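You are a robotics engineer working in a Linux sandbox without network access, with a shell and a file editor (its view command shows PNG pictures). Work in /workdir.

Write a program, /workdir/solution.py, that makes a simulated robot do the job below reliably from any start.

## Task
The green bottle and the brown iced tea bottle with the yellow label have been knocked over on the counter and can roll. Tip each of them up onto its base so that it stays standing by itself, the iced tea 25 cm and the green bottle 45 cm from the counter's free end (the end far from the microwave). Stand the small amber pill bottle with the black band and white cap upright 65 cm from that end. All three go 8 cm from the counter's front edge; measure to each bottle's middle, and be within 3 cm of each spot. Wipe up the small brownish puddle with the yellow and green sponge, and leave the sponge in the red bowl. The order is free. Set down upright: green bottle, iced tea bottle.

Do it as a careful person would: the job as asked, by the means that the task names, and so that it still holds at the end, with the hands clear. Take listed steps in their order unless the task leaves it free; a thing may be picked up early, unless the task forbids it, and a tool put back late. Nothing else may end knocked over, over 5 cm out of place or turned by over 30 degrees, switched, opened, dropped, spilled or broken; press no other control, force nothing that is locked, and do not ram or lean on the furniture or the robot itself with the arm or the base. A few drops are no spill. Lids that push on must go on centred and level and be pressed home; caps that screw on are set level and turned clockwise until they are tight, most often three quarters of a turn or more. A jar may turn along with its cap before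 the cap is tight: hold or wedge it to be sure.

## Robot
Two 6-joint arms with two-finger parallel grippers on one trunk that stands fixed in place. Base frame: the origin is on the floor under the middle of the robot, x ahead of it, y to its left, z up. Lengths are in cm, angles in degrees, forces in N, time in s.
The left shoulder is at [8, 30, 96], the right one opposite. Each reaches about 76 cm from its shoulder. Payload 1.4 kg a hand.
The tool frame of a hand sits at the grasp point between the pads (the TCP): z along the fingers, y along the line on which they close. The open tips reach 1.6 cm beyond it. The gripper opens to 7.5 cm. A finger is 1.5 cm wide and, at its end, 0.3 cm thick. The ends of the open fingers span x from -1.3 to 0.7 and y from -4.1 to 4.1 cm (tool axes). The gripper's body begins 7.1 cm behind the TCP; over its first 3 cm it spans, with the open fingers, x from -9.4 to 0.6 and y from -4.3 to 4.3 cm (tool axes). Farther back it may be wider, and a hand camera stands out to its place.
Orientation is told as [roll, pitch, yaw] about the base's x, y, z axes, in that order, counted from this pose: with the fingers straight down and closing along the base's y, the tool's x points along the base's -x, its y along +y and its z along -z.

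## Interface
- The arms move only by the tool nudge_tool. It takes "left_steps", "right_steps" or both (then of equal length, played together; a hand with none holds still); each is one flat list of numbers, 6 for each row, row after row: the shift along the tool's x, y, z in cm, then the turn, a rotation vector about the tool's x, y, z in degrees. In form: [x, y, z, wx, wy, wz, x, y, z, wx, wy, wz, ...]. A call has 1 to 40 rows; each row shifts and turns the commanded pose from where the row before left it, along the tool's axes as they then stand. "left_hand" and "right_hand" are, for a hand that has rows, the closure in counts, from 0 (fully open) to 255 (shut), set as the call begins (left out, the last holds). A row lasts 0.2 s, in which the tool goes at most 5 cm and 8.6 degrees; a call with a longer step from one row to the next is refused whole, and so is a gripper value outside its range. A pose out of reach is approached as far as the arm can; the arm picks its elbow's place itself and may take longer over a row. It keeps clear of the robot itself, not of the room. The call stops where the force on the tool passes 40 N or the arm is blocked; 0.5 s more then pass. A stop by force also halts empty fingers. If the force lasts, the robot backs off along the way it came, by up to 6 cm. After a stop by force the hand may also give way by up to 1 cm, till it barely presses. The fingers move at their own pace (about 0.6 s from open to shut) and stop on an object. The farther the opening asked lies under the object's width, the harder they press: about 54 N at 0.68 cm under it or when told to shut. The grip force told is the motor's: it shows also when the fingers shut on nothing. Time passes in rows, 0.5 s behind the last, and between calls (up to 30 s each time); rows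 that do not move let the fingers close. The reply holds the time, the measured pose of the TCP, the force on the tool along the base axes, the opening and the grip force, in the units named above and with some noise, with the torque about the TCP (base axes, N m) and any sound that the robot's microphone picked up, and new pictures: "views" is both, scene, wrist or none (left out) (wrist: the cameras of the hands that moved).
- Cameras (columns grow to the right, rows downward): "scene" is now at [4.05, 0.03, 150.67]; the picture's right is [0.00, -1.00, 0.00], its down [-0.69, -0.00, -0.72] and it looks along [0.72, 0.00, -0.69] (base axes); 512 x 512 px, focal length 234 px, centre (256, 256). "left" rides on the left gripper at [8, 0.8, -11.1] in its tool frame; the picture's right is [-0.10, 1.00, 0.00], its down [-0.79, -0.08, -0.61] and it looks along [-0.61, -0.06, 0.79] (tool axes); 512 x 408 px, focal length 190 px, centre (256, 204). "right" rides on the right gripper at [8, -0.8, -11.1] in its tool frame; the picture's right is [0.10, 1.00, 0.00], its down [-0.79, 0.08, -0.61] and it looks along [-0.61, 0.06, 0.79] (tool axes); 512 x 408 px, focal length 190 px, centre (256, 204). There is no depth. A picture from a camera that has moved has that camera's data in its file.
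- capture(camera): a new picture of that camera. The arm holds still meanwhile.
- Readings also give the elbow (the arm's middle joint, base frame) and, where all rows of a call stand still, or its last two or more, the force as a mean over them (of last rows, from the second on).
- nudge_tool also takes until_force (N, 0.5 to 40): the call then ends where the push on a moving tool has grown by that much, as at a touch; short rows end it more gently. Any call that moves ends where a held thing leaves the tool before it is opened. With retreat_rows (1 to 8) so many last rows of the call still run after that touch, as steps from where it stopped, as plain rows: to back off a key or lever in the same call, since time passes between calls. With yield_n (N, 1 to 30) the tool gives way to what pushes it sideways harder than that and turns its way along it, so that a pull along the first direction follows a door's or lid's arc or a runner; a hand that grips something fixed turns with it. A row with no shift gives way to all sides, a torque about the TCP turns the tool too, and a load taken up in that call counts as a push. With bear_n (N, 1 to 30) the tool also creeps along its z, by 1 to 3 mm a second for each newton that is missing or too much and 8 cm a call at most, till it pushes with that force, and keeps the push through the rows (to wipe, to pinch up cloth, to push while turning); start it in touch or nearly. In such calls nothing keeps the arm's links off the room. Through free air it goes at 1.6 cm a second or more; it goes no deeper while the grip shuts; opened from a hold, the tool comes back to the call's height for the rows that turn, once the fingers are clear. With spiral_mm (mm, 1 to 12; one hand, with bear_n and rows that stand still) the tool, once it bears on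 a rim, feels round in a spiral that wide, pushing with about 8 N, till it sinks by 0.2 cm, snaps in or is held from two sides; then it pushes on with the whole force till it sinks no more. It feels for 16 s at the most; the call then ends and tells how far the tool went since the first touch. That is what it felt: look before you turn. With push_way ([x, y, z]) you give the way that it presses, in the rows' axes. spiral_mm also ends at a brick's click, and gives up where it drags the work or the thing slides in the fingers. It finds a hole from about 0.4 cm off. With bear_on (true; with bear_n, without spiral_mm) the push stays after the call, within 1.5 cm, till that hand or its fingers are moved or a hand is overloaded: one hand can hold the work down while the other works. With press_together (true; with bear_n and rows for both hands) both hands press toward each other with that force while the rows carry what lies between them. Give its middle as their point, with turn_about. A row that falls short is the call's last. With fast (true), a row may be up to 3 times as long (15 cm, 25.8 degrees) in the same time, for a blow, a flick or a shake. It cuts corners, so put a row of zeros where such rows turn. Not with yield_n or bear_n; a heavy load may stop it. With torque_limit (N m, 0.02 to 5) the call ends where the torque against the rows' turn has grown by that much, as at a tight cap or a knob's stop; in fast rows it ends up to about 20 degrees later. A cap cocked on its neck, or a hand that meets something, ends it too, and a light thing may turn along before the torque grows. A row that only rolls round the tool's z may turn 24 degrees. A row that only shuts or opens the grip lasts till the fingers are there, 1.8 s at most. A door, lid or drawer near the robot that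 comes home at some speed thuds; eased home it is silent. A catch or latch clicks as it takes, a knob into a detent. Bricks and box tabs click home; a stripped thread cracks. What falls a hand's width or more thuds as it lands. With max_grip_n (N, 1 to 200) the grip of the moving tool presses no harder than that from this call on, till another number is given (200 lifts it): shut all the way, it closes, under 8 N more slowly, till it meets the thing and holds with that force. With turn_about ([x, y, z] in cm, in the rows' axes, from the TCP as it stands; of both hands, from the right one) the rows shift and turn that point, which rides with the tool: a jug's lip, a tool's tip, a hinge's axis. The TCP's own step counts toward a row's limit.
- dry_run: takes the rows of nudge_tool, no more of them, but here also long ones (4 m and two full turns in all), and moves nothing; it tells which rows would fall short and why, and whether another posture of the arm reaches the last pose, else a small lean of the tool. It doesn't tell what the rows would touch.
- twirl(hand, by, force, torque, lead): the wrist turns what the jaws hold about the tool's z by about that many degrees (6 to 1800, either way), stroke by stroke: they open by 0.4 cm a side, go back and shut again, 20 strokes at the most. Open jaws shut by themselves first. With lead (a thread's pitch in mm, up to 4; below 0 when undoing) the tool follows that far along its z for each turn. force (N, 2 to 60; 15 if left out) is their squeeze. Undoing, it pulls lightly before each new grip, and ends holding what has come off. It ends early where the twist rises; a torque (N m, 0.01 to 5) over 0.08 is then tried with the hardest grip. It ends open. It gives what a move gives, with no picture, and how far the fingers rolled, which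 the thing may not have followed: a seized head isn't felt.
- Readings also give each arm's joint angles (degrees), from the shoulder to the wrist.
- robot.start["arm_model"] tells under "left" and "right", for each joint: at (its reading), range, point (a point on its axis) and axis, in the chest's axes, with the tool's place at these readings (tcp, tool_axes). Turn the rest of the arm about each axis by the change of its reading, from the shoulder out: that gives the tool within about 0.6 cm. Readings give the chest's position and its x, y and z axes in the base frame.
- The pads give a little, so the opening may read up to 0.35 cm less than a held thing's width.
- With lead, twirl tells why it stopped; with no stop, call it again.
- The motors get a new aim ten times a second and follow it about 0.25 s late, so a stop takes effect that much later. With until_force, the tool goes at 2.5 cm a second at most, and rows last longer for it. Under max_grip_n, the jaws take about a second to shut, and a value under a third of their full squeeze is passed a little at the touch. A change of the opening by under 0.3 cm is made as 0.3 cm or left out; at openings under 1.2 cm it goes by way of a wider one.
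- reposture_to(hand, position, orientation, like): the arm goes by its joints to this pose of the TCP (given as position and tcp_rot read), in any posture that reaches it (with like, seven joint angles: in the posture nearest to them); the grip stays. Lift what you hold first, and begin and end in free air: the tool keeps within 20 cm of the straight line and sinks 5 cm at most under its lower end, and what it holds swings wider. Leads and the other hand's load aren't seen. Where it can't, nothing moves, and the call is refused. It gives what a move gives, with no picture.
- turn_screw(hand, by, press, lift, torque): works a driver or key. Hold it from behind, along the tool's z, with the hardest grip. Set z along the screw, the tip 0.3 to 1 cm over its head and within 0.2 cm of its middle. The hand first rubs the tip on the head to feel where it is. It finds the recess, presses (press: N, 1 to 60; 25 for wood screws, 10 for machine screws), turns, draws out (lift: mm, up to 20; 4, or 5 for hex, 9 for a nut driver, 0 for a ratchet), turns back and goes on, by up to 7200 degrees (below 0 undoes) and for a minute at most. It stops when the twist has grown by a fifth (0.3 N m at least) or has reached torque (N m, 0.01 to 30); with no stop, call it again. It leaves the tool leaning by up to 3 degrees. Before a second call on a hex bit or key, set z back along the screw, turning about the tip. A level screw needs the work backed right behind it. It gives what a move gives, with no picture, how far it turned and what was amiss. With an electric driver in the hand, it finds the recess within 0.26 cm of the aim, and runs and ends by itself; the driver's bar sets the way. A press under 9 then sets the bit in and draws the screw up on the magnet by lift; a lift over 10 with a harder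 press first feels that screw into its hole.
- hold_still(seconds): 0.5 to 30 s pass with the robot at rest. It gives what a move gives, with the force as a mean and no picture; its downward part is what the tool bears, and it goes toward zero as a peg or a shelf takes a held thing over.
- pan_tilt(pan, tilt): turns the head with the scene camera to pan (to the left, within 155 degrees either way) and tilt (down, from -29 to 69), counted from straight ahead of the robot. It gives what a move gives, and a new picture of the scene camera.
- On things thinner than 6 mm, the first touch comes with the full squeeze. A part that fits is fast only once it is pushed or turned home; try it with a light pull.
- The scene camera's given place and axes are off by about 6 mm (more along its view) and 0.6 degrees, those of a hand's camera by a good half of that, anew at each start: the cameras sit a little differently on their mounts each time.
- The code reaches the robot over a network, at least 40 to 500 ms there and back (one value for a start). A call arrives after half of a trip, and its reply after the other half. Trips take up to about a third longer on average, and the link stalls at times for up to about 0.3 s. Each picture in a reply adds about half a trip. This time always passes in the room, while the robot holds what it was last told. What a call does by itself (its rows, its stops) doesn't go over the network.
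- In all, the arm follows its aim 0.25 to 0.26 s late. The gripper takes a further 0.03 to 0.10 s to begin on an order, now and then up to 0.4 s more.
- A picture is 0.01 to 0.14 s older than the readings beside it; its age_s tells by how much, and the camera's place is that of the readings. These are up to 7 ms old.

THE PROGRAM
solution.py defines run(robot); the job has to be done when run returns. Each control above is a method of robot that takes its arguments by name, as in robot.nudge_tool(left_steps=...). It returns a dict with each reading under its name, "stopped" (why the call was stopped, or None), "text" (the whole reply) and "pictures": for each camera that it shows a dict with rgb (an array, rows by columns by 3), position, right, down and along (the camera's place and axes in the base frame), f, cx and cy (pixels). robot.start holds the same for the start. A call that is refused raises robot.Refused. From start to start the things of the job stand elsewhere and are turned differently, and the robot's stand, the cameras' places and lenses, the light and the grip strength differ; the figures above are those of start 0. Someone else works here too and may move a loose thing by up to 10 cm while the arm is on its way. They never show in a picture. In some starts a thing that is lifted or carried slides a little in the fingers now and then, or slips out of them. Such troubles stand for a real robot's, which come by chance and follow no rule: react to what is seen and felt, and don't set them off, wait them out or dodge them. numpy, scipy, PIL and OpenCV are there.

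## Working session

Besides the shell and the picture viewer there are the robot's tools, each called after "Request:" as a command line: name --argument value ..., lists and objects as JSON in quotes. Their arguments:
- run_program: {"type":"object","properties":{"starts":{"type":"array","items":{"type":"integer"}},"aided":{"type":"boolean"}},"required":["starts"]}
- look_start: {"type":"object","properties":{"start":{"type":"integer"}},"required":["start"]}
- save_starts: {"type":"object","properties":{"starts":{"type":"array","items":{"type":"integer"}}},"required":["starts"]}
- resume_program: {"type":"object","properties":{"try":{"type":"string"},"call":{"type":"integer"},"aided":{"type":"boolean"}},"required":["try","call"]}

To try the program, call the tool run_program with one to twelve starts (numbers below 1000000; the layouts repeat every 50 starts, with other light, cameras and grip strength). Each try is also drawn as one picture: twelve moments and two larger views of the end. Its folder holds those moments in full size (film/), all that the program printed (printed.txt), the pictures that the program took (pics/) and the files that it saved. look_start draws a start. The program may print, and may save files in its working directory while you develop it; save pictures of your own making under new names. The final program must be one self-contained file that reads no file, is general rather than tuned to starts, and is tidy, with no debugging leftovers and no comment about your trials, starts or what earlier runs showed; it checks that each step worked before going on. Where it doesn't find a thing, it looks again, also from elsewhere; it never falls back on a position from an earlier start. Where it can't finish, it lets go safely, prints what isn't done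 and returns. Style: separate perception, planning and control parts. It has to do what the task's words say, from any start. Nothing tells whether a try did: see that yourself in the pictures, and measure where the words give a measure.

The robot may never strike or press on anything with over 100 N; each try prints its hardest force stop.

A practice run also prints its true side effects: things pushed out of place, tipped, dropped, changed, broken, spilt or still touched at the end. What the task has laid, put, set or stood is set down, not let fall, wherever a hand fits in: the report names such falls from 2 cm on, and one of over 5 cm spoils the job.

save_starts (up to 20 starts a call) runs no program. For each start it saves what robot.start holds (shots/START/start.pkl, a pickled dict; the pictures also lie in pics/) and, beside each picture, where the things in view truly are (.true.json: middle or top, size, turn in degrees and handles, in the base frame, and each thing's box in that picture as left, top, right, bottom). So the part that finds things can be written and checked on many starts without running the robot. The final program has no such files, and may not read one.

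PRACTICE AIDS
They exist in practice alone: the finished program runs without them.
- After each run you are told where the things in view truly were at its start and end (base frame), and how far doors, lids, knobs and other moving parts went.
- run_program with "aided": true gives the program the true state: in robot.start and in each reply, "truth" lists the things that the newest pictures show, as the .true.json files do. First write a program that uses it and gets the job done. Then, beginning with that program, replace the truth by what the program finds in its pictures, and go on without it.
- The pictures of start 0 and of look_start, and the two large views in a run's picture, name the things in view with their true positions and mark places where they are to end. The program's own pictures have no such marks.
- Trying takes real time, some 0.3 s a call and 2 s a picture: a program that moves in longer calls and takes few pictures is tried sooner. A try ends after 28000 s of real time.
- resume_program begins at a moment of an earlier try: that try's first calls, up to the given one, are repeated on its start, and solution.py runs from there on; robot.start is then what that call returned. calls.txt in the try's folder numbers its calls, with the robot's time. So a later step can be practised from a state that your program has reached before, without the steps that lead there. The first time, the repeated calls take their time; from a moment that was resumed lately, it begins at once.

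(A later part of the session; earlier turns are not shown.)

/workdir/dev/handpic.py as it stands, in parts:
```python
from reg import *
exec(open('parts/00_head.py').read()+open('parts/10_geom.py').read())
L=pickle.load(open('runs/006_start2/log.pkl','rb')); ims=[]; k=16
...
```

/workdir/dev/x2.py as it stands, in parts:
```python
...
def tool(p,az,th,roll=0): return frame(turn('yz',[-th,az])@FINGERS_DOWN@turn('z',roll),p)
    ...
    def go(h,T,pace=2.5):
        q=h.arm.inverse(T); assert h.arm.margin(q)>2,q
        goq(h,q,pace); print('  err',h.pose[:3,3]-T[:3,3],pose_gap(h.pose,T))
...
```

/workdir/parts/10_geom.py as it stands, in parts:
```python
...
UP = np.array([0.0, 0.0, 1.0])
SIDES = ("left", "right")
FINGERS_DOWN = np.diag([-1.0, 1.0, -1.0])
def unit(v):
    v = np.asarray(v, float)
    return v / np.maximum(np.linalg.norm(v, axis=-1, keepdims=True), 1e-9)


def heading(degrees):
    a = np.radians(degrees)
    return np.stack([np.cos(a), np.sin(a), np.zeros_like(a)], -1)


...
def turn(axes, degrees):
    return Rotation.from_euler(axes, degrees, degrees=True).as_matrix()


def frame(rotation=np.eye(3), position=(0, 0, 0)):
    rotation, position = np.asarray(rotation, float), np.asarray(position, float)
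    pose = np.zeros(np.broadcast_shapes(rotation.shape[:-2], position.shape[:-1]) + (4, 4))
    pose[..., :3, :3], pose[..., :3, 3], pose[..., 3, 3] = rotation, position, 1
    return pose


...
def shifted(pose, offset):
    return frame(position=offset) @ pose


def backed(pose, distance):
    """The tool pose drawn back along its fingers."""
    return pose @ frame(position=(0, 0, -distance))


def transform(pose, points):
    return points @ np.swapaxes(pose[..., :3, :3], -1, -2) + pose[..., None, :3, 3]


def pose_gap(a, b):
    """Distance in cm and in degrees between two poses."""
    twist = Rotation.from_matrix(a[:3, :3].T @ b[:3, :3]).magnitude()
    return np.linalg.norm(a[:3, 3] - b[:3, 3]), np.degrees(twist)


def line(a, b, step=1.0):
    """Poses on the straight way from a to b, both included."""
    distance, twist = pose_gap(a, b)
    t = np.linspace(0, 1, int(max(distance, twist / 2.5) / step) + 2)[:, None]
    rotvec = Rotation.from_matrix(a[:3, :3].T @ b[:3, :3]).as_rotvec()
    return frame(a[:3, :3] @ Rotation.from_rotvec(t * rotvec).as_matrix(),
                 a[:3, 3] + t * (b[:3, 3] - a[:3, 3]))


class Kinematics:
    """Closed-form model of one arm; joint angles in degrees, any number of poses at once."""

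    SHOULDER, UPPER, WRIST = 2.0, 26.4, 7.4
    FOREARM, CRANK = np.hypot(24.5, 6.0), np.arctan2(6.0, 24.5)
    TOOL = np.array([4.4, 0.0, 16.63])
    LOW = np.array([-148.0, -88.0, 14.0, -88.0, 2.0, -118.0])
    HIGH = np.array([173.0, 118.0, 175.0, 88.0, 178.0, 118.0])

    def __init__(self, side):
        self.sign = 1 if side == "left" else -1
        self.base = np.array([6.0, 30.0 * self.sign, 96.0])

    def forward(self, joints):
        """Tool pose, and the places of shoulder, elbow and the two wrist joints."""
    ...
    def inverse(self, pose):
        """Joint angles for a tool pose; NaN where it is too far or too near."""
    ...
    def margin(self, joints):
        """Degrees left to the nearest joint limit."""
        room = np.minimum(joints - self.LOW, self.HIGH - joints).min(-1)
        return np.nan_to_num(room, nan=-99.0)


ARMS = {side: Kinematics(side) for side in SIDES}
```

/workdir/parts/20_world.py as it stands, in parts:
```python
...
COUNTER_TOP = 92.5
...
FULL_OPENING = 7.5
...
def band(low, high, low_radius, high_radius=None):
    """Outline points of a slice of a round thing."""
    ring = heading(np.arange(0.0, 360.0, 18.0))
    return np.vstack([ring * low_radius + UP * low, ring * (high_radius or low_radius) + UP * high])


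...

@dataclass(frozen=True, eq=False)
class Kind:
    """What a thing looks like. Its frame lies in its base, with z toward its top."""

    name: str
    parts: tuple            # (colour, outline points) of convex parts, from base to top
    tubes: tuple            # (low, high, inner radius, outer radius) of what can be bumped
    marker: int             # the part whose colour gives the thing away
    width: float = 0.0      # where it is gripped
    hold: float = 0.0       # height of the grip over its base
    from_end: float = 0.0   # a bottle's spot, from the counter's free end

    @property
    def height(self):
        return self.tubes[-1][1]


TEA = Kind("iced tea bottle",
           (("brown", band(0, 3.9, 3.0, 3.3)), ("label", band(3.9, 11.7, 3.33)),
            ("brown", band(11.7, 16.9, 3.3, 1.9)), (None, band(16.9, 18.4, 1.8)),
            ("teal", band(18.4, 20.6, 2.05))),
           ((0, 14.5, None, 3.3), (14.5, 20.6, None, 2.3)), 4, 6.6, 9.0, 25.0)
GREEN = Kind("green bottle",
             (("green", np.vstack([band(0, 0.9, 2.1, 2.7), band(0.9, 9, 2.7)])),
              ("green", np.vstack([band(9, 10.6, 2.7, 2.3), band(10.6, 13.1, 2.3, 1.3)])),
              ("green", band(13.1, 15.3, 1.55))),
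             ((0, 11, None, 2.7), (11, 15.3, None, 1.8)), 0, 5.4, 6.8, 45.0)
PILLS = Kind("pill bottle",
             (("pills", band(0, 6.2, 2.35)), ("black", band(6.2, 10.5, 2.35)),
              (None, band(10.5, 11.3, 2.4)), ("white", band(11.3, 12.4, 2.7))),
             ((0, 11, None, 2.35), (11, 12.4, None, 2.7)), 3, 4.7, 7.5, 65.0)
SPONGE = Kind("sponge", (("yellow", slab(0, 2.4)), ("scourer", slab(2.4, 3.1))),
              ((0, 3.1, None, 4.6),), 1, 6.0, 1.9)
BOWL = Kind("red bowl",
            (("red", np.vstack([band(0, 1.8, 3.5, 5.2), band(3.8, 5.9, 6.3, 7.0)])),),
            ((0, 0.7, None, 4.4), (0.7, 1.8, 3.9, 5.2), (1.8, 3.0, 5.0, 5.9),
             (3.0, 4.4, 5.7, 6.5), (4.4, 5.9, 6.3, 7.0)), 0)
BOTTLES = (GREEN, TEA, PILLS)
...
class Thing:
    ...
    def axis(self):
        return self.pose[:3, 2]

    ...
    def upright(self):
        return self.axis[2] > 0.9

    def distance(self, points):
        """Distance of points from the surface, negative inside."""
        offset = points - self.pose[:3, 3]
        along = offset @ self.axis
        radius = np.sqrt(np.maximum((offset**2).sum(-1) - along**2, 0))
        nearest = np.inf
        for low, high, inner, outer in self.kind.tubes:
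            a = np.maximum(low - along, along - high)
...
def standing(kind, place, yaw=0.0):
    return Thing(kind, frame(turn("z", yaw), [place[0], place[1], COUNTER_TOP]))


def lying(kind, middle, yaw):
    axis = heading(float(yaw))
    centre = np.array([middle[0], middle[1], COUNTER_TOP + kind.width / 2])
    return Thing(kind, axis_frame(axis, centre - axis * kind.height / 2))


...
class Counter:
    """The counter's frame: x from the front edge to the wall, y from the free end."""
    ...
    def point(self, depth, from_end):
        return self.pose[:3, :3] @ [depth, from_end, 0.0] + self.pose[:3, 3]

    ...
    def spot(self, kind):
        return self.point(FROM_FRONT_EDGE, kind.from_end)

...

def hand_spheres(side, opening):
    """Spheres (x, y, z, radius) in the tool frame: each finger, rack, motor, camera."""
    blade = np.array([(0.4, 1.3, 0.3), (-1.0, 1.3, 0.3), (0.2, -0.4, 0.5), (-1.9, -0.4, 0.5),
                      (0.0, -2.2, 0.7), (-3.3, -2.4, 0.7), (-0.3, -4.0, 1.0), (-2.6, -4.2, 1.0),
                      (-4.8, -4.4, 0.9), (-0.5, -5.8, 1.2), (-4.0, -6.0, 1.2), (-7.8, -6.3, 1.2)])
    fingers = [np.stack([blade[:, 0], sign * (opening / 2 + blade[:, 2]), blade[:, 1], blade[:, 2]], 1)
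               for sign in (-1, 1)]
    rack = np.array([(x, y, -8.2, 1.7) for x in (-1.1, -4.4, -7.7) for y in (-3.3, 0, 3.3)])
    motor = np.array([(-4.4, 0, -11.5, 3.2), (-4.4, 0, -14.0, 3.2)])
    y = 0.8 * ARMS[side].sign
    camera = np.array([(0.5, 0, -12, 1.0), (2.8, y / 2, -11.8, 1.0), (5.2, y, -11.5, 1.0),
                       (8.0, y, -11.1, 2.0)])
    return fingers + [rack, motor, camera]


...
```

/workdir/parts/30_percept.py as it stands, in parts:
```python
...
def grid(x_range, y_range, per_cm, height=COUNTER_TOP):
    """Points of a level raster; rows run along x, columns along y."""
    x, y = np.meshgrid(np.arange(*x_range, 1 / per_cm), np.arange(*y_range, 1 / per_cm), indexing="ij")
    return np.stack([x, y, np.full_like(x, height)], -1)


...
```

```bash
cd /workdir; mkdir -p old; cp -r parts old/parts_a
python3 - <<'E'
import re
g=open('parts/10_geom.py').read()
g=g.replace('''def frame(rotation''','''def bearing(vector):
    return np.degrees(np.arctan2(vector[..., 1], vector[..., 0]))


def spin(vectors):
    """Rotation matrices for any array of rotation vectors in degrees."""
    vectors = np.nan_to_num(vectors)
    matrices = Rotation.from_rotvec(vectors.reshape(-1, 3), degrees=True).as_matrix()
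    return matrices.reshape(vectors.shape + (3,))


def twist_of(rotation):
    return Rotation.from_matrix(rotation).as_rotvec(degrees=True)


def frame(rotation''',1)
g=g.replace('''    twist = Rotation.from_matrix(a[:3, :3].T @ b[:3, :3]).magnitude()
    return np.linalg.norm(a[:3, 3] - b[:3, 3]), np.degrees(twist)
''','''    return np.linalg.norm(a[:3, 3] - b[:3, 3]), np.linalg.norm(twist_of(a[:3, :3].T @ b[:3, :3]))
''')
g=g.replace('''    rotvec = Rotation.from_matrix(a[:3, :3].T @ b[:3, :3]).as_rotvec()
    return frame(a[:3, :3] @ Rotation.from_rotvec(t * rotvec).as_matrix(),
''','''    return frame(a[:3, :3] @ spin(t * twist_of(a[:3, :3].T @ b[:3, :3])),
''')
g=g.replace("LOW = np.array([-148.0, -88.0, 14.0,","LOW = np.array([-148.0, -88.0, 26.0,")
g=g.replace("        self.sign = 1 if side","        self.side, self.sign = side, 1 if side")
g=g[:g.index("ARMS = {")]+'''class Arm(Kinematics):
    """The kinematics, corrected by what pictures have shown of the readings' error.

    The real hand is turned and shifted against the readings by amounts that ride partly
    with the arm's upright plane and partly with the tool.
    """

    def __init__(self, side):
        super().__init__(side)
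        self.error, self.doubt = np.zeros((6, 2)), np.eye(6)

    def carriers(self, read):
        out = unit((read[..., :3, 3] - read[..., :3, :3] @ self.TOOL - self.base) * [1, 1, 0])
        plane = np.stack([out, np.cross(UP, out), np.broadcast_to(UP, out.shape)], -1)
        return np.concatenate([plane, read[..., :3, :3]], -1)

    def corrected(self, pose, read, sign):
        error = sign * self.carriers(read) @ self.error
        return frame(spin(error[..., 0]) @ pose[..., :3, :3], pose[..., :3, 3] + error[..., 1])

    def pose(self, joints):
        read = self.forward(joints)[0]
        return self.corrected(read, read, 1)

    def joints(self, pose):
        read = pose
        for _ in range(3):
            read = self.corrected(pose, read, -1)
        return self.inverse(read)

    def learn(self, joints, seen):
        """A Kalman step that makes the model fit the pose in which the hand was seen."""
        read = self.forward(joints)[0]
        carriers, doubt = self.carriers(read), self.doubt + 0.04 * np.eye(6)
        gap = np.stack([twist_of(seen[:3, :3] @ read[:3, :3].T), seen[:3, 3] - read[:3, 3]], 1)
        gain = doubt @ carriers.T @ np.linalg.inv(carriers @ doubt @ carriers.T + 0.01 * np.eye(3))
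        self.error = self.error + gain @ (gap - carriers @ self.error)
        self.doubt = doubt - gain @ carriers @ doubt

    def hand_spheres(self, opening):
        """Spheres (x, y, z, radius) in the tool frame: each finger, rack, motor, camera."""
        x, z, radius = np.transpose([
            (0.4, 1.3, 0.3), (-1.0, 1.3, 0.3), (0.2, -0.4, 0.5), (-1.9, -0.4, 0.5),
            (0.0, -2.2, 0.7), (-3.3, -2.4, 0.7), (-0.3, -4.0, 1.0), (-2.6, -4.2, 1.0),
            (-4.8, -4.4, 0.9), (-0.5, -5.8, 1.2), (-4.0, -6.0, 1.2), (-7.8, -6.3, 1.2)])
        fingers = [np.stack([x, sign * (opening / 2 + radius), z, radius], 1) for sign in (-1, 1)]
        rack = np.array([(x, y, -8.2, 1.7) for x in (-1.1, -4.4, -7.7) for y in (-3.3, 0, 3.3)])
        motor = np.array([(-4.4, 0, -11.5, 3.2), (-4.4, 0, -14.0, 3.2)])
        y = 0.8 * self.sign
        camera = np.array([(0.5, 0, -12, 1.0), (2.8, y / 2, -11.8, 1.0), (5.2, y, -11.5, 1.0),
                           (8.0, y, -11.1, 2.0)])
        return fingers + [rack, motor, camera]

    def link_spheres(self, joints):
        """Spheres (x, y, z, radius) in the base frame: upper arm, forearm, wrist."""
        shoulder, elbow, wrist, hand = np.moveaxis(self.forward(joints)[1], -2, 0)
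        sideways = np.cross(UP, unit((shoulder - self.base) * [1, 1, 0]))
        yaw_motor = hand + 5.5 * np.cross(unit(hand - wrist), sideways)

        def chain(points, radius):
            points = np.stack(points, -2)
            return np.concatenate([points, np.full_like(points[..., :1], radius)], -1)

        return [chain([shoulder + t * (elbow - shoulder) for t in (0.1, 0.4, 0.7, 1.0)], 5.5),
                chain([elbow + t * (wrist - elbow) for t in (0.25, 0.5, 0.75, 1.0)], 4.8),
                chain([hand, yaw_motor], 4.0)]


def placed(pose, spheres):
    centres = transform(pose, spheres[:, :3])
    return np.concatenate([centres, np.broadcast_to(spheres[:, 3:], centres[..., :1].shape)], -1)
'''
open('parts/10_geom.py','w').write(g)
w=open('parts/20_world.py').read()
w=w[:w.index("def hand_spheres")]+'''@dataclass
class World:
    """What is known of the counter, in the frame of the scene view that showed it."""

    view: "View"
    counter: Counter
    things: dict
    clutter: list
    puddle: np.ndarray = None

    def others(self, *kinds):
        return [thing for kind, thing in self.things.items() if kind not in kinds] + self.clutter
'''
w=w.replace('''        return self.tubes[-1][1]
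''','''        return self.tubes[-1][1]

    @property
    def outline(self):
        return np.vstack([points for _, points in self.parts])

    @property
    def spheres(self):
        """Outline points, and balls along the axis that fill the gaps between them."""
        core = [(0, 0, z, min(outer, z, self.height - z)) for low, high, _, outer in self.tubes
                for z in np.arange(low + 1.5, high, 2.5)]
        points = self.outline[::1 if len(self.outline) < 50 else 3]
        return np.vstack([np.pad(points, ((0, 0), (0, 1))), core])
''')
w=w.replace('''        return self.axis[2] > 0.9
''','''        return self.axis[2] > 0.9

    @property
    def tall(self):
        return self.upright and self.kind in BOTTLES

    def moved(self, change):
        return Thing(self.kind, change @ self.pose)
''')
open('parts/20_world.py','w').write(w)
E
cat > parts/40_plan.py <<'E'

# ======================================================================================
# Planning
# ======================================================================================

PARKED = np.array([-55.0, -25.0, 100.0, 55.0, 90.0, 0.0])
TRUNK = Thing(Kind("trunk", (), ((0, 160, None, 9.0),), 0), frame())
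ROOM = 2.0          # wanted between the robot and anything else
JOINT_ROOM = 12.0   # wanted between a joint and its limit
USABLE = 0.25       # the least share of either that will do
LIFT = 2.5


class Trouble(Exception):
    """A step cannot be planned, or did not go as planned."""


class Space:
    """The room that an arm has. Its fingers may come close to the counter and to `near`."""

    def __init__(self, arm, counter, obstacles, near=(), opening=FULL_OPENING, load=None):
        self.arm, self.load = arm, load
        self.obstacles, self.near = [counter, TRUNK, *obstacles, *near], [counter, *near]
        groups = arm.hand_spheres(opening)
        if load is not None:
            groups.append(placed(load.pose, load.kind.spheres))
        self.hand = np.vstack(groups)
        self.fingers = len(groups[0]) + len(groups[1])

    def gaps(self, joints):
        """For each obstacle, the distance of each of the arm's spheres from it."""
        links = np.concatenate(self.arm.link_spheres(joints), -2)[..., 2:, :] + [0, 0, 0, 0.5]
        spheres = np.concatenate([placed(self.arm.pose(joints), self.hand), links], -2)
        for obstacle in self.obstacles:
            yield obstacle, obstacle.distance(spheres[..., :3]) - spheres[..., 3]

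    def clearance(self, joints):
        return np.min([gap.min(-1) for _, gap in self.gaps(joints)], 0)

    def rate(self, poses):
        """From 1 (ample room) down, for each row of tool poses that belong together."""
        joints = self.arm.joints(poses)
        rating = np.minimum(self.arm.margin(joints).min(-1) / JOINT_ROOM, 1)
        reached = rating > USABLE
        if reached.any():
            for obstacle, gap in self.gaps(joints[reached]):
                if any(obstacle is other for other in self.near):
                    gap[..., :self.fingers] *= 5
                rating[reached] = np.minimum(rating[reached], gap.min((-1, -2)) / ROOM)
        return rating

    def route(self, start, goal):
        """Joint angles along a free way; a load is kept low over the counter if it can be."""
        ends = np.stack([start, goal])
        room = min(ROOM, self.clearance(ends).min() - 0.2)
        joint_room = min(6.0, self.arm.margin(ends).min() - 0.5)

        def free(path):
            return self.arm.margin(path).min() > joint_room and self.clearance(path).min() > room

        direct = joint_line(start, goal)
        for path in ([self.level(direct)] if self.load else []) + [direct]:
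            if free(path):
                return path
        random = np.random.default_rng(0)
        vias = (start + random.random((1500, 1)) * (goal - start)
                + random.normal(size=(1500, 6)) * random.uniform(2, 35, (1500, 1)))
        vias = vias[(self.arm.margin(vias) > joint_room) & (self.clearance(vias) > room)]
        firsts, lasts = [], []
        for via in sorted(vias, key=lambda via: joint_length(start, via, goal))[:400:2]:
            first, last = free(joint_line(start, via)), free(joint_line(via, goal))
            if first and last:
                return joint_line(start, via, goal)
            firsts, lasts = firsts + [via] * int(first), lasts + [via] * int(last)
        for pair in sorted(product(firsts, lasts), key=lambda p: joint_length(start, *p, goal))[:200]:
            if free(joint_line(*pair)):
                return joint_line(start, *pair, goal)
        raise Trouble(f"the {self.arm.side} arm finds no free way")

    def level(self, path):
        """The same way, with the load's lowest point passing evenly from end to end."""
        poses = self.arm.pose(path)
        lowest = transform(poses @ self.load.pose, self.load.kind.outline)[..., 2].min(-1)
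        poses[:, 2, 3] += np.linspace(lowest[0], lowest[-1], len(path)) - lowest
        return self.arm.joints(poses)


def joint_length(*stops):
    return np.linalg.norm(np.diff(stops, axis=0) * [1, 1, 1, 0.6, 0.5, 0.3], axis=1).sum()


def joint_line(*stops):
    return np.vstack([np.linspace(a, b, int(joint_length(a, b) / 1.5) + 2)
                      for a, b in zip(stops, stops[1:])])


def hover(tool, thing):
    """Where the open hand waits before it takes a thing, and goes after letting go."""
    back, up = (7.5, 2.0) if thing.tall else (2.5, 5.5)
    return shifted(backed(tool, back), up * UP)


# ---- where things are to go --------------------------------------------------------------

@dataclass
class Goal:
    """Poses in which a thing may be let go, what speaks against each, and the way in."""

    kind: Kind
    poses: np.ndarray
    costs: np.ndarray
    way_in: tuple = (LIFT, 0.0)     # from above and from behind

    def above(self, tool):
        return shifted(backed(tool, self.way_in[1]), self.way_in[0] * UP)

    def release(self, arm, world, in_hand):
        """The best tool pose for letting go of a thing that is held this way, and its score."""
        thing = Thing(self.kind, self.poses[0])
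        tools = self.poses @ np.linalg.inv(in_hand)
        bowl = [world.things[BOWL]] if self.kind is SPONGE and BOWL in world.things else []
        near = [thing] if thing.tall else bowl
        opening = FULL_OPENING if thing.tall else self.kind.width + 0.8
        space = Space(arm, world.counter, world.others(self.kind, *(t.kind for t in near)), near, opening)
        rating = space.rate(np.stack([tools, self.above(tools), hover(tools, thing)], 1))
        scores = np.where(rating > USABLE, rating - self.costs, -np.inf)
        return tools[scores.argmax()], scores.max()


def upright_at(kind, place):
    poses = np.array([standing(kind, place, yaw).pose for yaw in range(0, 360, 6)])
    return Goal(kind, poses, np.zeros(len(poses)))


def into_bowl(bowl, arms):
    """Ways for the sponge to lie in the bowl or to hang just over that; low and level is best."""
    poses, costs = [], []
    for arm in arms:
        outward = bearing(bowl.middle - arm.base)
        for short, swing, pitch, height, flip in product(
                (0, 1, 2), (-24, -12, 0, 12, 24), (0, 8, 16, 24, 32), (3.9, 4.5, 5.1, 5.7, 6.3), (0, 180)):
            centre = bowl.pose[:3, 3] - short * heading(outward) + height * UP
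            poses.append(frame(turn("zyz", [flip, -pitch, outward + swing]), centre)
                         @ frame(position=(0, 0, -SPONGE.height / 2)))
            costs.append(0.1 * short + 0.006 * pitch + 0.25 * (height - 3.9))
    poses, costs = np.array(poses), np.array(costs)
    fits = bowl.distance(transform(poses, SPONGE.outline)).min(-1) > -0.2
    return Goal(SPONGE, poses[fits], costs[fits], (5.5, 2.5))


@dataclass
class Wipe:
    """Strokes of the sponge, lane by lane, across a puddle."""

    puddle: np.ndarray

    def strokes(self, yaw, overshoot):
        """The sponge's poses at the ends of the lanes."""
        rotation = turn("z", yaw)
        along, across, _ = (self.puddle @ rotation).T
        low, high = inset_range(across, 1.2)
        corners = []
        for number, lane in enumerate(np.linspace(low, high, int((high - low) / 2.5) + 2)):
            ends = inset_range(along[np.abs(across - lane) <= max(2.5, np.abs(across - lane).min())], -overshoot)
            corners += [(end, lane, COUNTER_TOP) for end in ends[::(-1) ** number]]
        return frame(rotation, corners @ rotation.T)

    def release(self, arm, world, in_hand):
        """The best tool poses for the strokes with the sponge held this way, and their score."""
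        lifted = shifted(frame(), (0, 0, LIFT))
        space = Space(arm, world.counter, world.others(SPONGE), opening=SPONGE.width,
                      load=Thing(SPONGE, in_hand))
        best = None, -np.inf
        for yaw, overshoot in product(range(0, 360, 12), (1.0, -1.0, -3.0)):
            tools = self.strokes(yaw, overshoot) @ np.linalg.inv(in_hand)
            rating = space.rate((lifted @ tools)[None])[0]
            if rating > USABLE and rating + 0.1 * overshoot > best[1]:
                best = tools, rating + 0.1 * overshoot
        return best


def inset_range(values, inset):
    middle, half = (values.min() + values.max()) / 2, max(np.ptp(values) / 2 - inset, 0.5)
    return middle - half, middle + half


# ---- how they are taken ------------------------------------------------------------------

@dataclass
class Grasp:
    arm: Arm
    pose: np.ndarray
    score: float


def grasps(arm, world, thing):
    """The ways in which an arm can take a resting thing across its width, best first."""
    kind = thing.kind
    along = thing.pose[:3, 0] if kind is SPONGE else thing.axis
    centre = thing.pose[:3, 3] + kind.hold * thing.axis
    yaws = np.arange(0, 360, 10) if thing.tall else bearing(along) + np.array([0, 180])
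    tilts = np.arange(45, 76, 5) if thing.tall else np.arange(-55, 56, 5)
    offsets = (-2.5, -1.25, 0, 1.25, 2.5) if kind is SPONGE else (-1.5, 0, 1.5)
    yaw, tilt, offset = np.transpose(list(product(yaws, tilts, offsets)))
    poses = frame(turn("yz", np.stack([-tilt, yaw], 1)) @ FINGERS_DOWN, centre + offset[:, None] * along)
    poses = backed(poses, 0.0 if kind is SPONGE else -0.4)
    space = Space(arm, world.counter, world.others(kind), [thing])
    rating = space.rate(np.stack([poses, hover(poses, thing), shifted(poses, LIFT * UP)], 1))
    scores = rating - 0.08 * np.abs(offset) - 0.006 * np.abs(np.abs(tilt) - (60 if thing.tall else 35))
    return [Grasp(arm, poses[n], scores[n]) for n in np.argsort(-scores) if rating[n] > USABLE]


def best_grasp(arms, world, thing, goal, current=None):
    """The grasp that best serves both for taking a thing and for reaching its goal."""
    options = [grasp for arm in arms for grasp in grasps(arm, world, thing)]
    if current is not None:
        for grasp in options:
            distance, twist = pose_gap(grasp.pose, current.pose)
            grasp.score += 0.25 * (grasp.arm is current.arm and distance < 1.0 and twist < 4)
    best = None
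    for grasp in sorted(options, key=lambda grasp: -grasp.score):
        if best is not None and grasp.score + 1.0 <= best.score + 0.05:
            break
        _, score = goal.release(grasp.arm, world, np.linalg.inv(grasp.pose) @ thing.pose)
        if grasp.score + score > (best.score if best else -np.inf):
            best = replace(grasp, score=grasp.score + score)
    return best
E
cat > dev/common.py <<'E'
import pickle,json,sys,glob,os,time
for f in sorted(glob.glob('/workdir/parts/*.py')):
    exec(compile(open(f).read(),f,'exec'))
np.set_printoptions(precision=2,suppress=True,linewidth=200)
ARMS={s:Arm(s) for s in SIDES}
def load(s):
    d=pickle.load(open(f'/workdir/shots/{s}/start.pkl','rb')); t={}
    for c in ['left','right','scene']:
        t.update({x['name']:x for x in json.load(open(f'/workdir/shots/{s}/pics/000_{c}.true.json'))['things']})
    o=np.array(t['counter top']['top'][:2])+[-35.5,-67]
    cs=np.array(t['sponge']['corners']); e=max([cs[1]-cs[0],cs[2]-cs[1]],key=lambda v:np.hypot(*v[:2]))
    T={TEA:lying(TEA,np.array(t['iced tea bottle']['centre'][:2])+[-.15,0],183),GREEN:lying(GREEN,np.array(t['green bottle']['centre'][:2])+[-.2,0],181.5),
       PILLS:standing(PILLS,t['pill bottle']['centre']),BOWL:standing(BOWL,t['red bowl']['centre']),SPONGE:standing(SPONGE,t['sponge']['centre'],np.degrees(np.arctan2(e[1],e[0])))}
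    return d,T,Counter(frame(position=[*o,COUNTER_TOP]))
ALL=sorted(int(s) for s in os.listdir('/workdir/shots'))
def true_world(s):
    d,T,C=load(s)
    def cyl(x,y,r,h): return standing(Kind('x',((None,band(0,h,r)),),((0,h,None,r),),0),C.point(x,y))
    g=grid((-6,6),(-6,6),3,0.).reshape(-1,3); g=g[(g[:,0]/4)**2+(g[:,1]/5.5)**2<1]
    return World(None,C,T,[cyl(44,45,4,12),cyl(45,25,4,12),cyl(35,130,6,25)],g+C.point(24.5,90))
def robot_parts(r,sides=SIDES,links=True):
    parts=[]
    for s in sides:
        T=frame(turn('xyz',r[s+'_tcp_rot'])@FINGERS_DOWN,r[s+'_position'])
        g=ARMS[s].hand_spheres(r[s+'_grip_width'])
        parts+=[placed(T,x) for x in (g if links else g[:-1])]
        if links: parts+=ARMS[s].link_spheres(np.delete(r[s+'_joint angles'],2))
    return parts
def draw(view,things,k=1,gain=90):
    im=np.clip(view.rgb*gain,0,255); im[...,2]+=40*(1-view.free); im=np.clip(im,0,255).astype('u1')
    im=cv2.resize(im,None,fx=k,fy=k,interpolation=cv2.INTER_CUBIC)
    for t in things:
        for c,p in t.kind.parts:
            o=(view.outline(transform(t.pose,p))+.5)*k-.5
            cv2.polylines(im,[(np.clip(o,-3000,3000)*16).astype('i4')],True,(255,0,255),1,cv2.LINE_AA,4)
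    return im
def desc(T):
    z=T[:3,2]; return 'az%4.0f th%3.0f'%(bearing(z),np.degrees(np.arccos(-z[2])))
E
cat > dev/t_plan.py <<'E'
from common import *
arms=list(ARMS.values())
for s in list(range(50))[int(sys.argv[1])::int(sys.argv[2])]:
    w=true_world(s); out='%2d %s'%(s,w.counter.pose[:2,3].round().astype(int))
    for k in (GREEN,TEA,PILLS,'wipe',SPONGE):
        t0=time.time()
        goal=Wipe(w.puddle) if k=='wipe' else into_bowl(w.things[BOWL],arms) if k is SPONGE else upright_at(k,w.counter.spot(k))
        kk=SPONGE if k=='wipe' else k; t=w.things[kk]
        g=best_grasp(arms,w,t,goal)
        if g is None: out+=' | NONE(%d)'%sum(len(grasps(a,w,t)) for a in arms)
        else:
            H=np.linalg.inv(g.pose)@t.pose; P,sc=goal.release(g.arm,w,H)
            out+=' | %s %.2f %.2f %s'%(g.arm.side[0],g.score-sc,sc,desc(g.pose)[6:])
            if k in BOTTLES:
                a=g.arm
                try:
                    p=Space(a,w.counter,w.others()).route(PARKED,a.joints(hover(g.pose,t)))
                    sp=Space(a,w.counter,w.others(k),opening=k.width,load=Thing(k,H)); p=sp.route(a.joints(shifted(g.pose,LIFT*UP)),a.joints(goal.above(P)))
                    out+=' h%.0f'%(transform(a.pose(p)@H,k.outline)[...,2].min(-1).max()-92.5)
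                    w.things[k]=Thing(k,P@H)
                    Space(a,w.counter,w.others()).route(a.joints(hover(P,w.things[k])),PARKED)
                except Trouble as e: out+=' '+str(e)
        if k in BOTTLES: w.things[k]=standing(k,w.counter.spot(k))
        out+=' %.1fs'%(time.time()-t0)
    print(out,flush=True)
E
mv parts/50_control.py old/50_control_a.py
export OMP_NUM_THREADS=1; (timeout 550 python3 dev/t_plan.py 0 2 > /tmp/p0.txt 2>&1 & timeout 550 python3 dev/t_plan.py 1 2 > /tmp/p1.txt 2>&1; wait); sort -n /tmp/p0.txt /tmp/p1.txt
```

```text
 0 [ 33 -50] | r 0.88 1.00  th 40 h3 the right arm finds no free way 1.7s | r 0.94 0.66  th 25 h3 the right arm finds no free way 2.7s | l 0.88 1.00  th 60 h3 0.7s | NONE(0) 0.0s | NONE(0) 0.2s
 1 [ 33 -50] | r 0.88 1.00  th 40 h3 the right arm finds no free way 1.7s | r 0.94 0.66  th 25 h3 the right arm finds no free way 2.9s | l 0.88 1.00  th 60 h3 0.7s | NONE(0) 0.0s | NONE(0) 0.2s
 2 [ 33 -40] | l 0.97 1.00  th 40 h2 the left arm finds no free way 2.5s | r 0.82 0.92  th 25 h2 the right arm finds no free way 1.7s | l 0.88 1.00  th 60 h3 0.3s | NONE(0) 0.0s | NONE(0) 0.2s
 3 [ 33 -40] | l 0.97 1.00  th 40 h2 the left arm finds no free way 2.7s | r 0.82 0.92  th 25 h2 the right arm finds no free way 1.7s | l 0.88 1.00  th 60 h3 0.3s | NONE(0) 0.0s | NONE(0) 0.2s
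 4 [ 28 -65] | r 1.00 0.78  th 35 h3 the right arm finds no free way 2.5s | r 0.82 0.55  th 25 h2 0.2s | l 0.88 1.00  th 60 h3 1.2s | NONE(0) 0.0s | NONE(0) 0.2s
 5 [ 33 -50] | r 0.88 1.00  th 40 h3 the right arm finds no free way 1.7s | r 0.94 0.66  th 25 h3 the right arm finds no free way 2.9s | l 0.88 1.00  th 60 h3 0.6s | NONE(0) 0.0s | NONE(0) 0.2s
 6 [ 33 -40] | l 0.97 1.00  th 40 h2 the left arm finds no free way 1.7s | r 0.82 0.92  th 25 h2 the right arm finds no free way 1.7s | l 0.88 1.00  th 60 h4 0.3s | NONE(0) 0.0s | NONE(0) 0.2s
 7 [ 33 -55] | r 1.00 1.00  th 35 h3 the right arm finds no free way 1.7s | r 0.94 0.79  th 25 h2 0.1s | l 0.88 1.00  th 60 h3 0.4s | NONE(0) 0.0s | NONE(0) 0.2s
 8 [ 28 -45] | l 0.97 0.76  th 40 h3 0.2s | r 0.82 0.65  th 25 h2 0.1s | l 0.88 1.00  th 60 h3 0.1s | NONE(0) 0.0s | NONE(0) 0.2s
 9 [ 33 -50] | r 0.88 1.00  th 40 h3 the right arm finds no free way 1.7s | r 0.94 0.66  th 25 h3 the right arm finds no free way 2.8s | l 0.88 1.00  th 60 h3 0.6s | NONE(0) 0.0s | NONE(0) 0.2s
10 [ 33 -50] | r 0.88 1.00  th 40 h3 the right arm finds no free way 1.7s | r 0.94 0.66  th 25 h3 the right arm finds no free way 2.7s | l 0.88 1.00  th 60 h3 0.6s | NONE(0) 0.0s | NONE(0) 0.2s
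11 [ 33 -55] | r 1.00 1.00  th 35 h3 the right arm finds no free way 1.6s | r 0.94 0.79  th 25 h2 0.1s | l 0.88 1.00  th 60 h3 0.4s | NONE(0) 0.0s | NONE(0) 0.2s
12 [ 33 -50] | r 0.88 1.00  th 40 h3 the right arm finds no free way 1.6s | r 0.94 0.66  th 25 h3 the right arm finds no free way 2.7s | l 0.88 1.00  th 60 h3 0.6s | NONE(0) 0.0s | NONE(0) 0.2s
13 [ 28 -25] | l 1.00 0.87  th 35 h3 0.1s | r 0.71 0.58  th 30 h2 0.1s | l 0.88 1.00  th 60 h3 0.1s | NONE(0) 0.0s | NONE(0) 0.2s
14 [ 33 -50] | r 0.88 1.00  th 40 h3 the right arm finds no free way 1.7s | r 0.94 0.66  th 25 h3 the right arm finds no free way 2.7s | l 0.88 1.00  th 60 h3 0.6s | NONE(0) 0.0s | NONE(0) 0.2s
15 [ 33 -50] | r 0.88 1.00  th 40 h3 the right arm finds no free way 1.7s | r 0.94 0.66  th 25 h3 the right arm finds no free way 2.9s | l 0.88 1.00  th 60 h3 0.7s | NONE(0) 0.0s | NONE(0) 0.2s
16 [ 28 -45] | l 0.97 0.76  th 40 h3 0.2s | r 0.82 0.65  th 25 h2 0.1s | l 0.88 1.00  th 60 h3 0.1s | NONE(0) 0.0s | NONE(0) 0.2s
17 [ 33 -60] | r 1.00 1.00  th 35 h3 the right arm finds no free way 2.6s | r 0.82 1.00  th 25 h2 0.1s | l 0.88 1.00  th 60 h3 1.1s | NONE(0) 0.0s | NONE(0) 0.2s
18 [ 33 -55] | r 1.00 1.00  th 35 h3 the right arm finds no free way 1.7s | r 0.94 0.79  th 25 h2 0.1s | l 0.88 1.00  th 60 h3 0.4s | NONE(0) 0.0s | NONE(0) 0.2s
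19 [ 33 -50] | r 0.88 1.00  th 40 h3 the right arm finds no free way 1.8s | r 0.94 0.66  th 25 h3 the right arm finds no free way 2.9s | l 0.88 1.00  th 60 h3 0.7s | NONE(0) 0.0s | NONE(0) 0.2s
20 [ 33 -50] | r 0.88 1.00  th 40 h3 the right arm finds no free way 1.7s | r 0.94 0.66  th 25 h3 the right arm finds no free way 2.8s | l 0.88 1.00  th 60 h3 0.7s | NONE(0) 0.0s | NONE(0) 0.2s
21 [ 28 -45] | l 0.97 0.76  th 40 h3 0.2s | r 0.82 0.65  th 25 h2 0.1s | l 0.88 1.00  th 60 h3 0.1s | NONE(0) 0.0s | NONE(0) 0.2s
22 [ 33 -50] | r 0.88 1.00  th 40 h3 the right arm finds no free way 1.7s | r 0.94 0.66  th 25 h3 the right arm finds no free way 2.8s | l 0.88 1.00  th 60 h3 0.6s | NONE(0) 0.0s | NONE(0) 0.2s
23 [ 28 -55] | r 0.97 0.95  th 40 h3 the right arm finds no free way 2.6s | r 0.94 0.63  th 25 h3 the right arm finds no free way 2.6s | l 0.88 1.00  th 60 h9 0.8s | NONE(0) 0.1s | NONE(0) 0.2s
24 [ 33 -60] | r 1.00 1.00  th 35 h3 the right arm finds no free way 2.5s | r 0.82 1.00  th 25 h2 0.1s | l 0.88 1.00  th 60 h3 1.1s | NONE(0) 0.0s | NONE(0) 0.2s
25 [ 33 -50] | r 0.88 1.00  th 40 h3 the right arm finds no free way 1.7s | r 0.94 0.66  th 25 h3 the right arm finds no free way 2.7s | l 0.88 1.00  th 60 h3 0.6s | NONE(0) 0.0s | NONE(0) 0.2s
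26 [ 33 -50] | r 0.88 1.00  th 40 h3 the right arm finds no free way 1.9s | r 0.94 0.66  th 25 h3 the right arm finds no free way 2.8s | l 0.88 1.00  th 60 h3 0.6s | NONE(0) 0.0s | NONE(0) 0.2s
27 [ 28 -45] | l 0.97 0.76  th 40 h3 0.2s | r 0.82 0.65  th 25 h2 0.1s | l 0.88 1.00  th 60 h3 0.1s | NONE(0) 0.0s | NONE(0) 0.2s
28 [ 28 -45] | l 0.97 0.76  th 40 h3 0.2s | r 0.82 0.65  th 25 h2 0.1s | l 0.88 1.00  th 60 h3 0.4s | NONE(0) 0.0s | NONE(0) 0.2s
29 [ 33 -40] | l 0.97 1.00  th 40 h2 the left arm finds no free way 3.0s | r 0.82 0.92  th 25 h2 the right arm finds no free way 1.7s | l 0.88 1.00  th 60 h3 0.3s | NONE(0) 0.0s | NONE(0) 0.2s
30 [ 28 -45] | l 0.97 0.76  th 40 h3 0.2s | r 0.82 0.65  th 25 h2 0.1s | l 0.88 1.00  th 60 h3 0.7s | NONE(0) 0.0s | NONE(0) 0.2s
31 [ 33 -55] | r 1.00 1.00  th 35 h3 the right arm finds no free way 1.7s | r 0.94 0.79  th 25 h2 0.1s | l 0.88 1.00  th 60 h3 0.4s | NONE(0) 0.0s | NONE(0) 0.2s
32 [ 28 -65] | r 1.00 0.78  th 35 h3 the right arm finds no free way 2.6s | r 0.82 0.55  th 25 h2 0.2s | l 0.88 1.00  th 60 h3 0.1s | NONE(0) 0.0s | NONE(0) 0.2s
33 [ 33 -50] | r 0.88 1.00  th 40 h3 the right arm finds no free way 1.8s | r 0.94 0.66  th 25 h3 the right arm finds no free way 2.8s | l 0.88 1.00  th 60 h3 0.7s | NONE(0) 0.0s | NONE(0) 0.2s
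34 [ 33 -60] | r 1.00 1.00  th 35 h3 the right arm finds no free way 2.4s | r 0.82 1.00  th 25 h2 0.1s | l 0.88 1.00  th 60 h3 1.2s | NONE(0) 0.0s | NONE(0) 0.2s
35 [ 33 -55] | r 1.00 1.00  th 35 h3 the right arm finds no free way 1.7s | r 0.94 0.79  th 25 h2 0.1s | l 0.88 1.00  th 60 h3 0.4s | NONE(0) 0.0s | NONE(0) 0.2s
36 [ 33 -40] | l 0.97 1.00  th 40 h2 the left arm finds no free way 2.6s | r 0.82 0.92  th 25 h2 the right arm finds no free way 1.7s | l 0.88 1.00  th 60 h3 0.3s | NONE(0) 0.0s | NONE(0) 0.2s
37 [ 33 -70] | r 1.00 1.00  th 35 h3 the right arm finds no free way 2.4s | r 0.82 0.92  th 25 h2 0.2s | l 0.88 1.00  th 60 h3 0.4s | NONE(0) 0.0s | NONE(0) 0.2s
38 [ 33 -50] | r 0.88 1.00  th 40 h3 the right arm finds no free way 1.8s | r 0.94 0.66  th 25 h3 the right arm finds no free way 2.8s | l 0.88 1.00  th 60 h3 0.6s | NONE(0) 0.0s | NONE(0) 0.2s
39 [ 33 -50] | r 0.88 1.00  th 40 h3 the right arm finds no free way 1.7s | r 0.94 0.66  th 25 h3 the right arm finds no free way 2.9s | l 0.88 1.00  th 60 h3 0.7s | NONE(0) 0.0s | NONE(0) 0.2s
40 [ 33 -50] | r 0.88 1.00  th 40 h3 the right arm finds no free way 1.7s | r 0.94 0.66  th 25 h3 the right arm finds no free way 2.7s | l 0.88 1.00  th 60 h3 0.6s | NONE(0) 0.0s | NONE(0) 0.2s
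41 [ 33 -70] | r 1.00 1.00  th 35 h3 the right arm finds no free way 2.4s | r 0.82 0.92  th 25 h2 0.2s | l 0.88 1.00  th 60 h3 0.4s | NONE(0) 0.0s | NONE(0) 0.2s
42 [ 33 -55] | r 1.00 1.00  th 35 h3 the right arm finds no free way 1.7s | r 0.94 0.79  th 25 h2 0.1s | l 0.88 1.00  th 60 h3 0.4s | NONE(0) 0.0s | NONE(0) 0.2s
43 [ 33 -50] | r 0.88 1.00  th 40 h3 the right arm finds no free way 1.8s | r 0.94 0.66  th 25 h3 the right arm finds no free way 2.8s | l 0.88 1.00  th 60 h3 0.6s | NONE(0) 0.0s | NONE(0) 0.2s
44 [ 33 -60] | r 1.00 1.00  th 35 h3 the right arm finds no free way 2.4s | r 0.82 1.00  th 25 h2 0.1s | l 0.88 1.00  th 60 h3 1.1s | NONE(0) 0.0s | NONE(0) 0.2s
45 [ 33 -50] | r 0.88 1.00  th 40 h3 the right arm finds no free way 1.7s | r 0.94 0.66  th 25 h3 the right arm finds no free way 2.8s | l 0.88 1.00  th 60 h3 0.7s | NONE(0) 0.0s | NONE(0) 0.2s
46 [ 33 -60] | r 1.00 1.00  th 35 h3 the right arm finds no free way 2.4s | r 0.82 1.00  th 25 h2 0.1s | l 0.88 1.00  th 60 h3 1.1s | NONE(0) 0.1s | NONE(0) 0.2s
47 [ 33 -70] | r 1.00 1.00  th 35 h3 the right arm finds no free way 2.4s | r 0.82 0.92  th 25 h2 0.2s | l 0.88 1.00  th 60 h3 0.4s | NONE(0) 0.0s | NONE(0) 0.2s
48 [ 28 -65] | r 1.00 0.78  th 35 h3 the right arm finds no free way 2.4s | r 0.82 0.55  th 25 h2 0.2s | l 0.88 1.00  th 60 h3 1.0s | NONE(0) 0.0s | NONE(0) 0.2s
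49 [ 33 -70] | r 1.00 1.00  th 35 h3 the right arm finds no free way 2.3s | r 0.82 0.92  th 25 h2 0.2s | l 0.88 1.00  th 60 h3 0.7s | NONE(0) 0.0s | NONE(0) 0.2s
```

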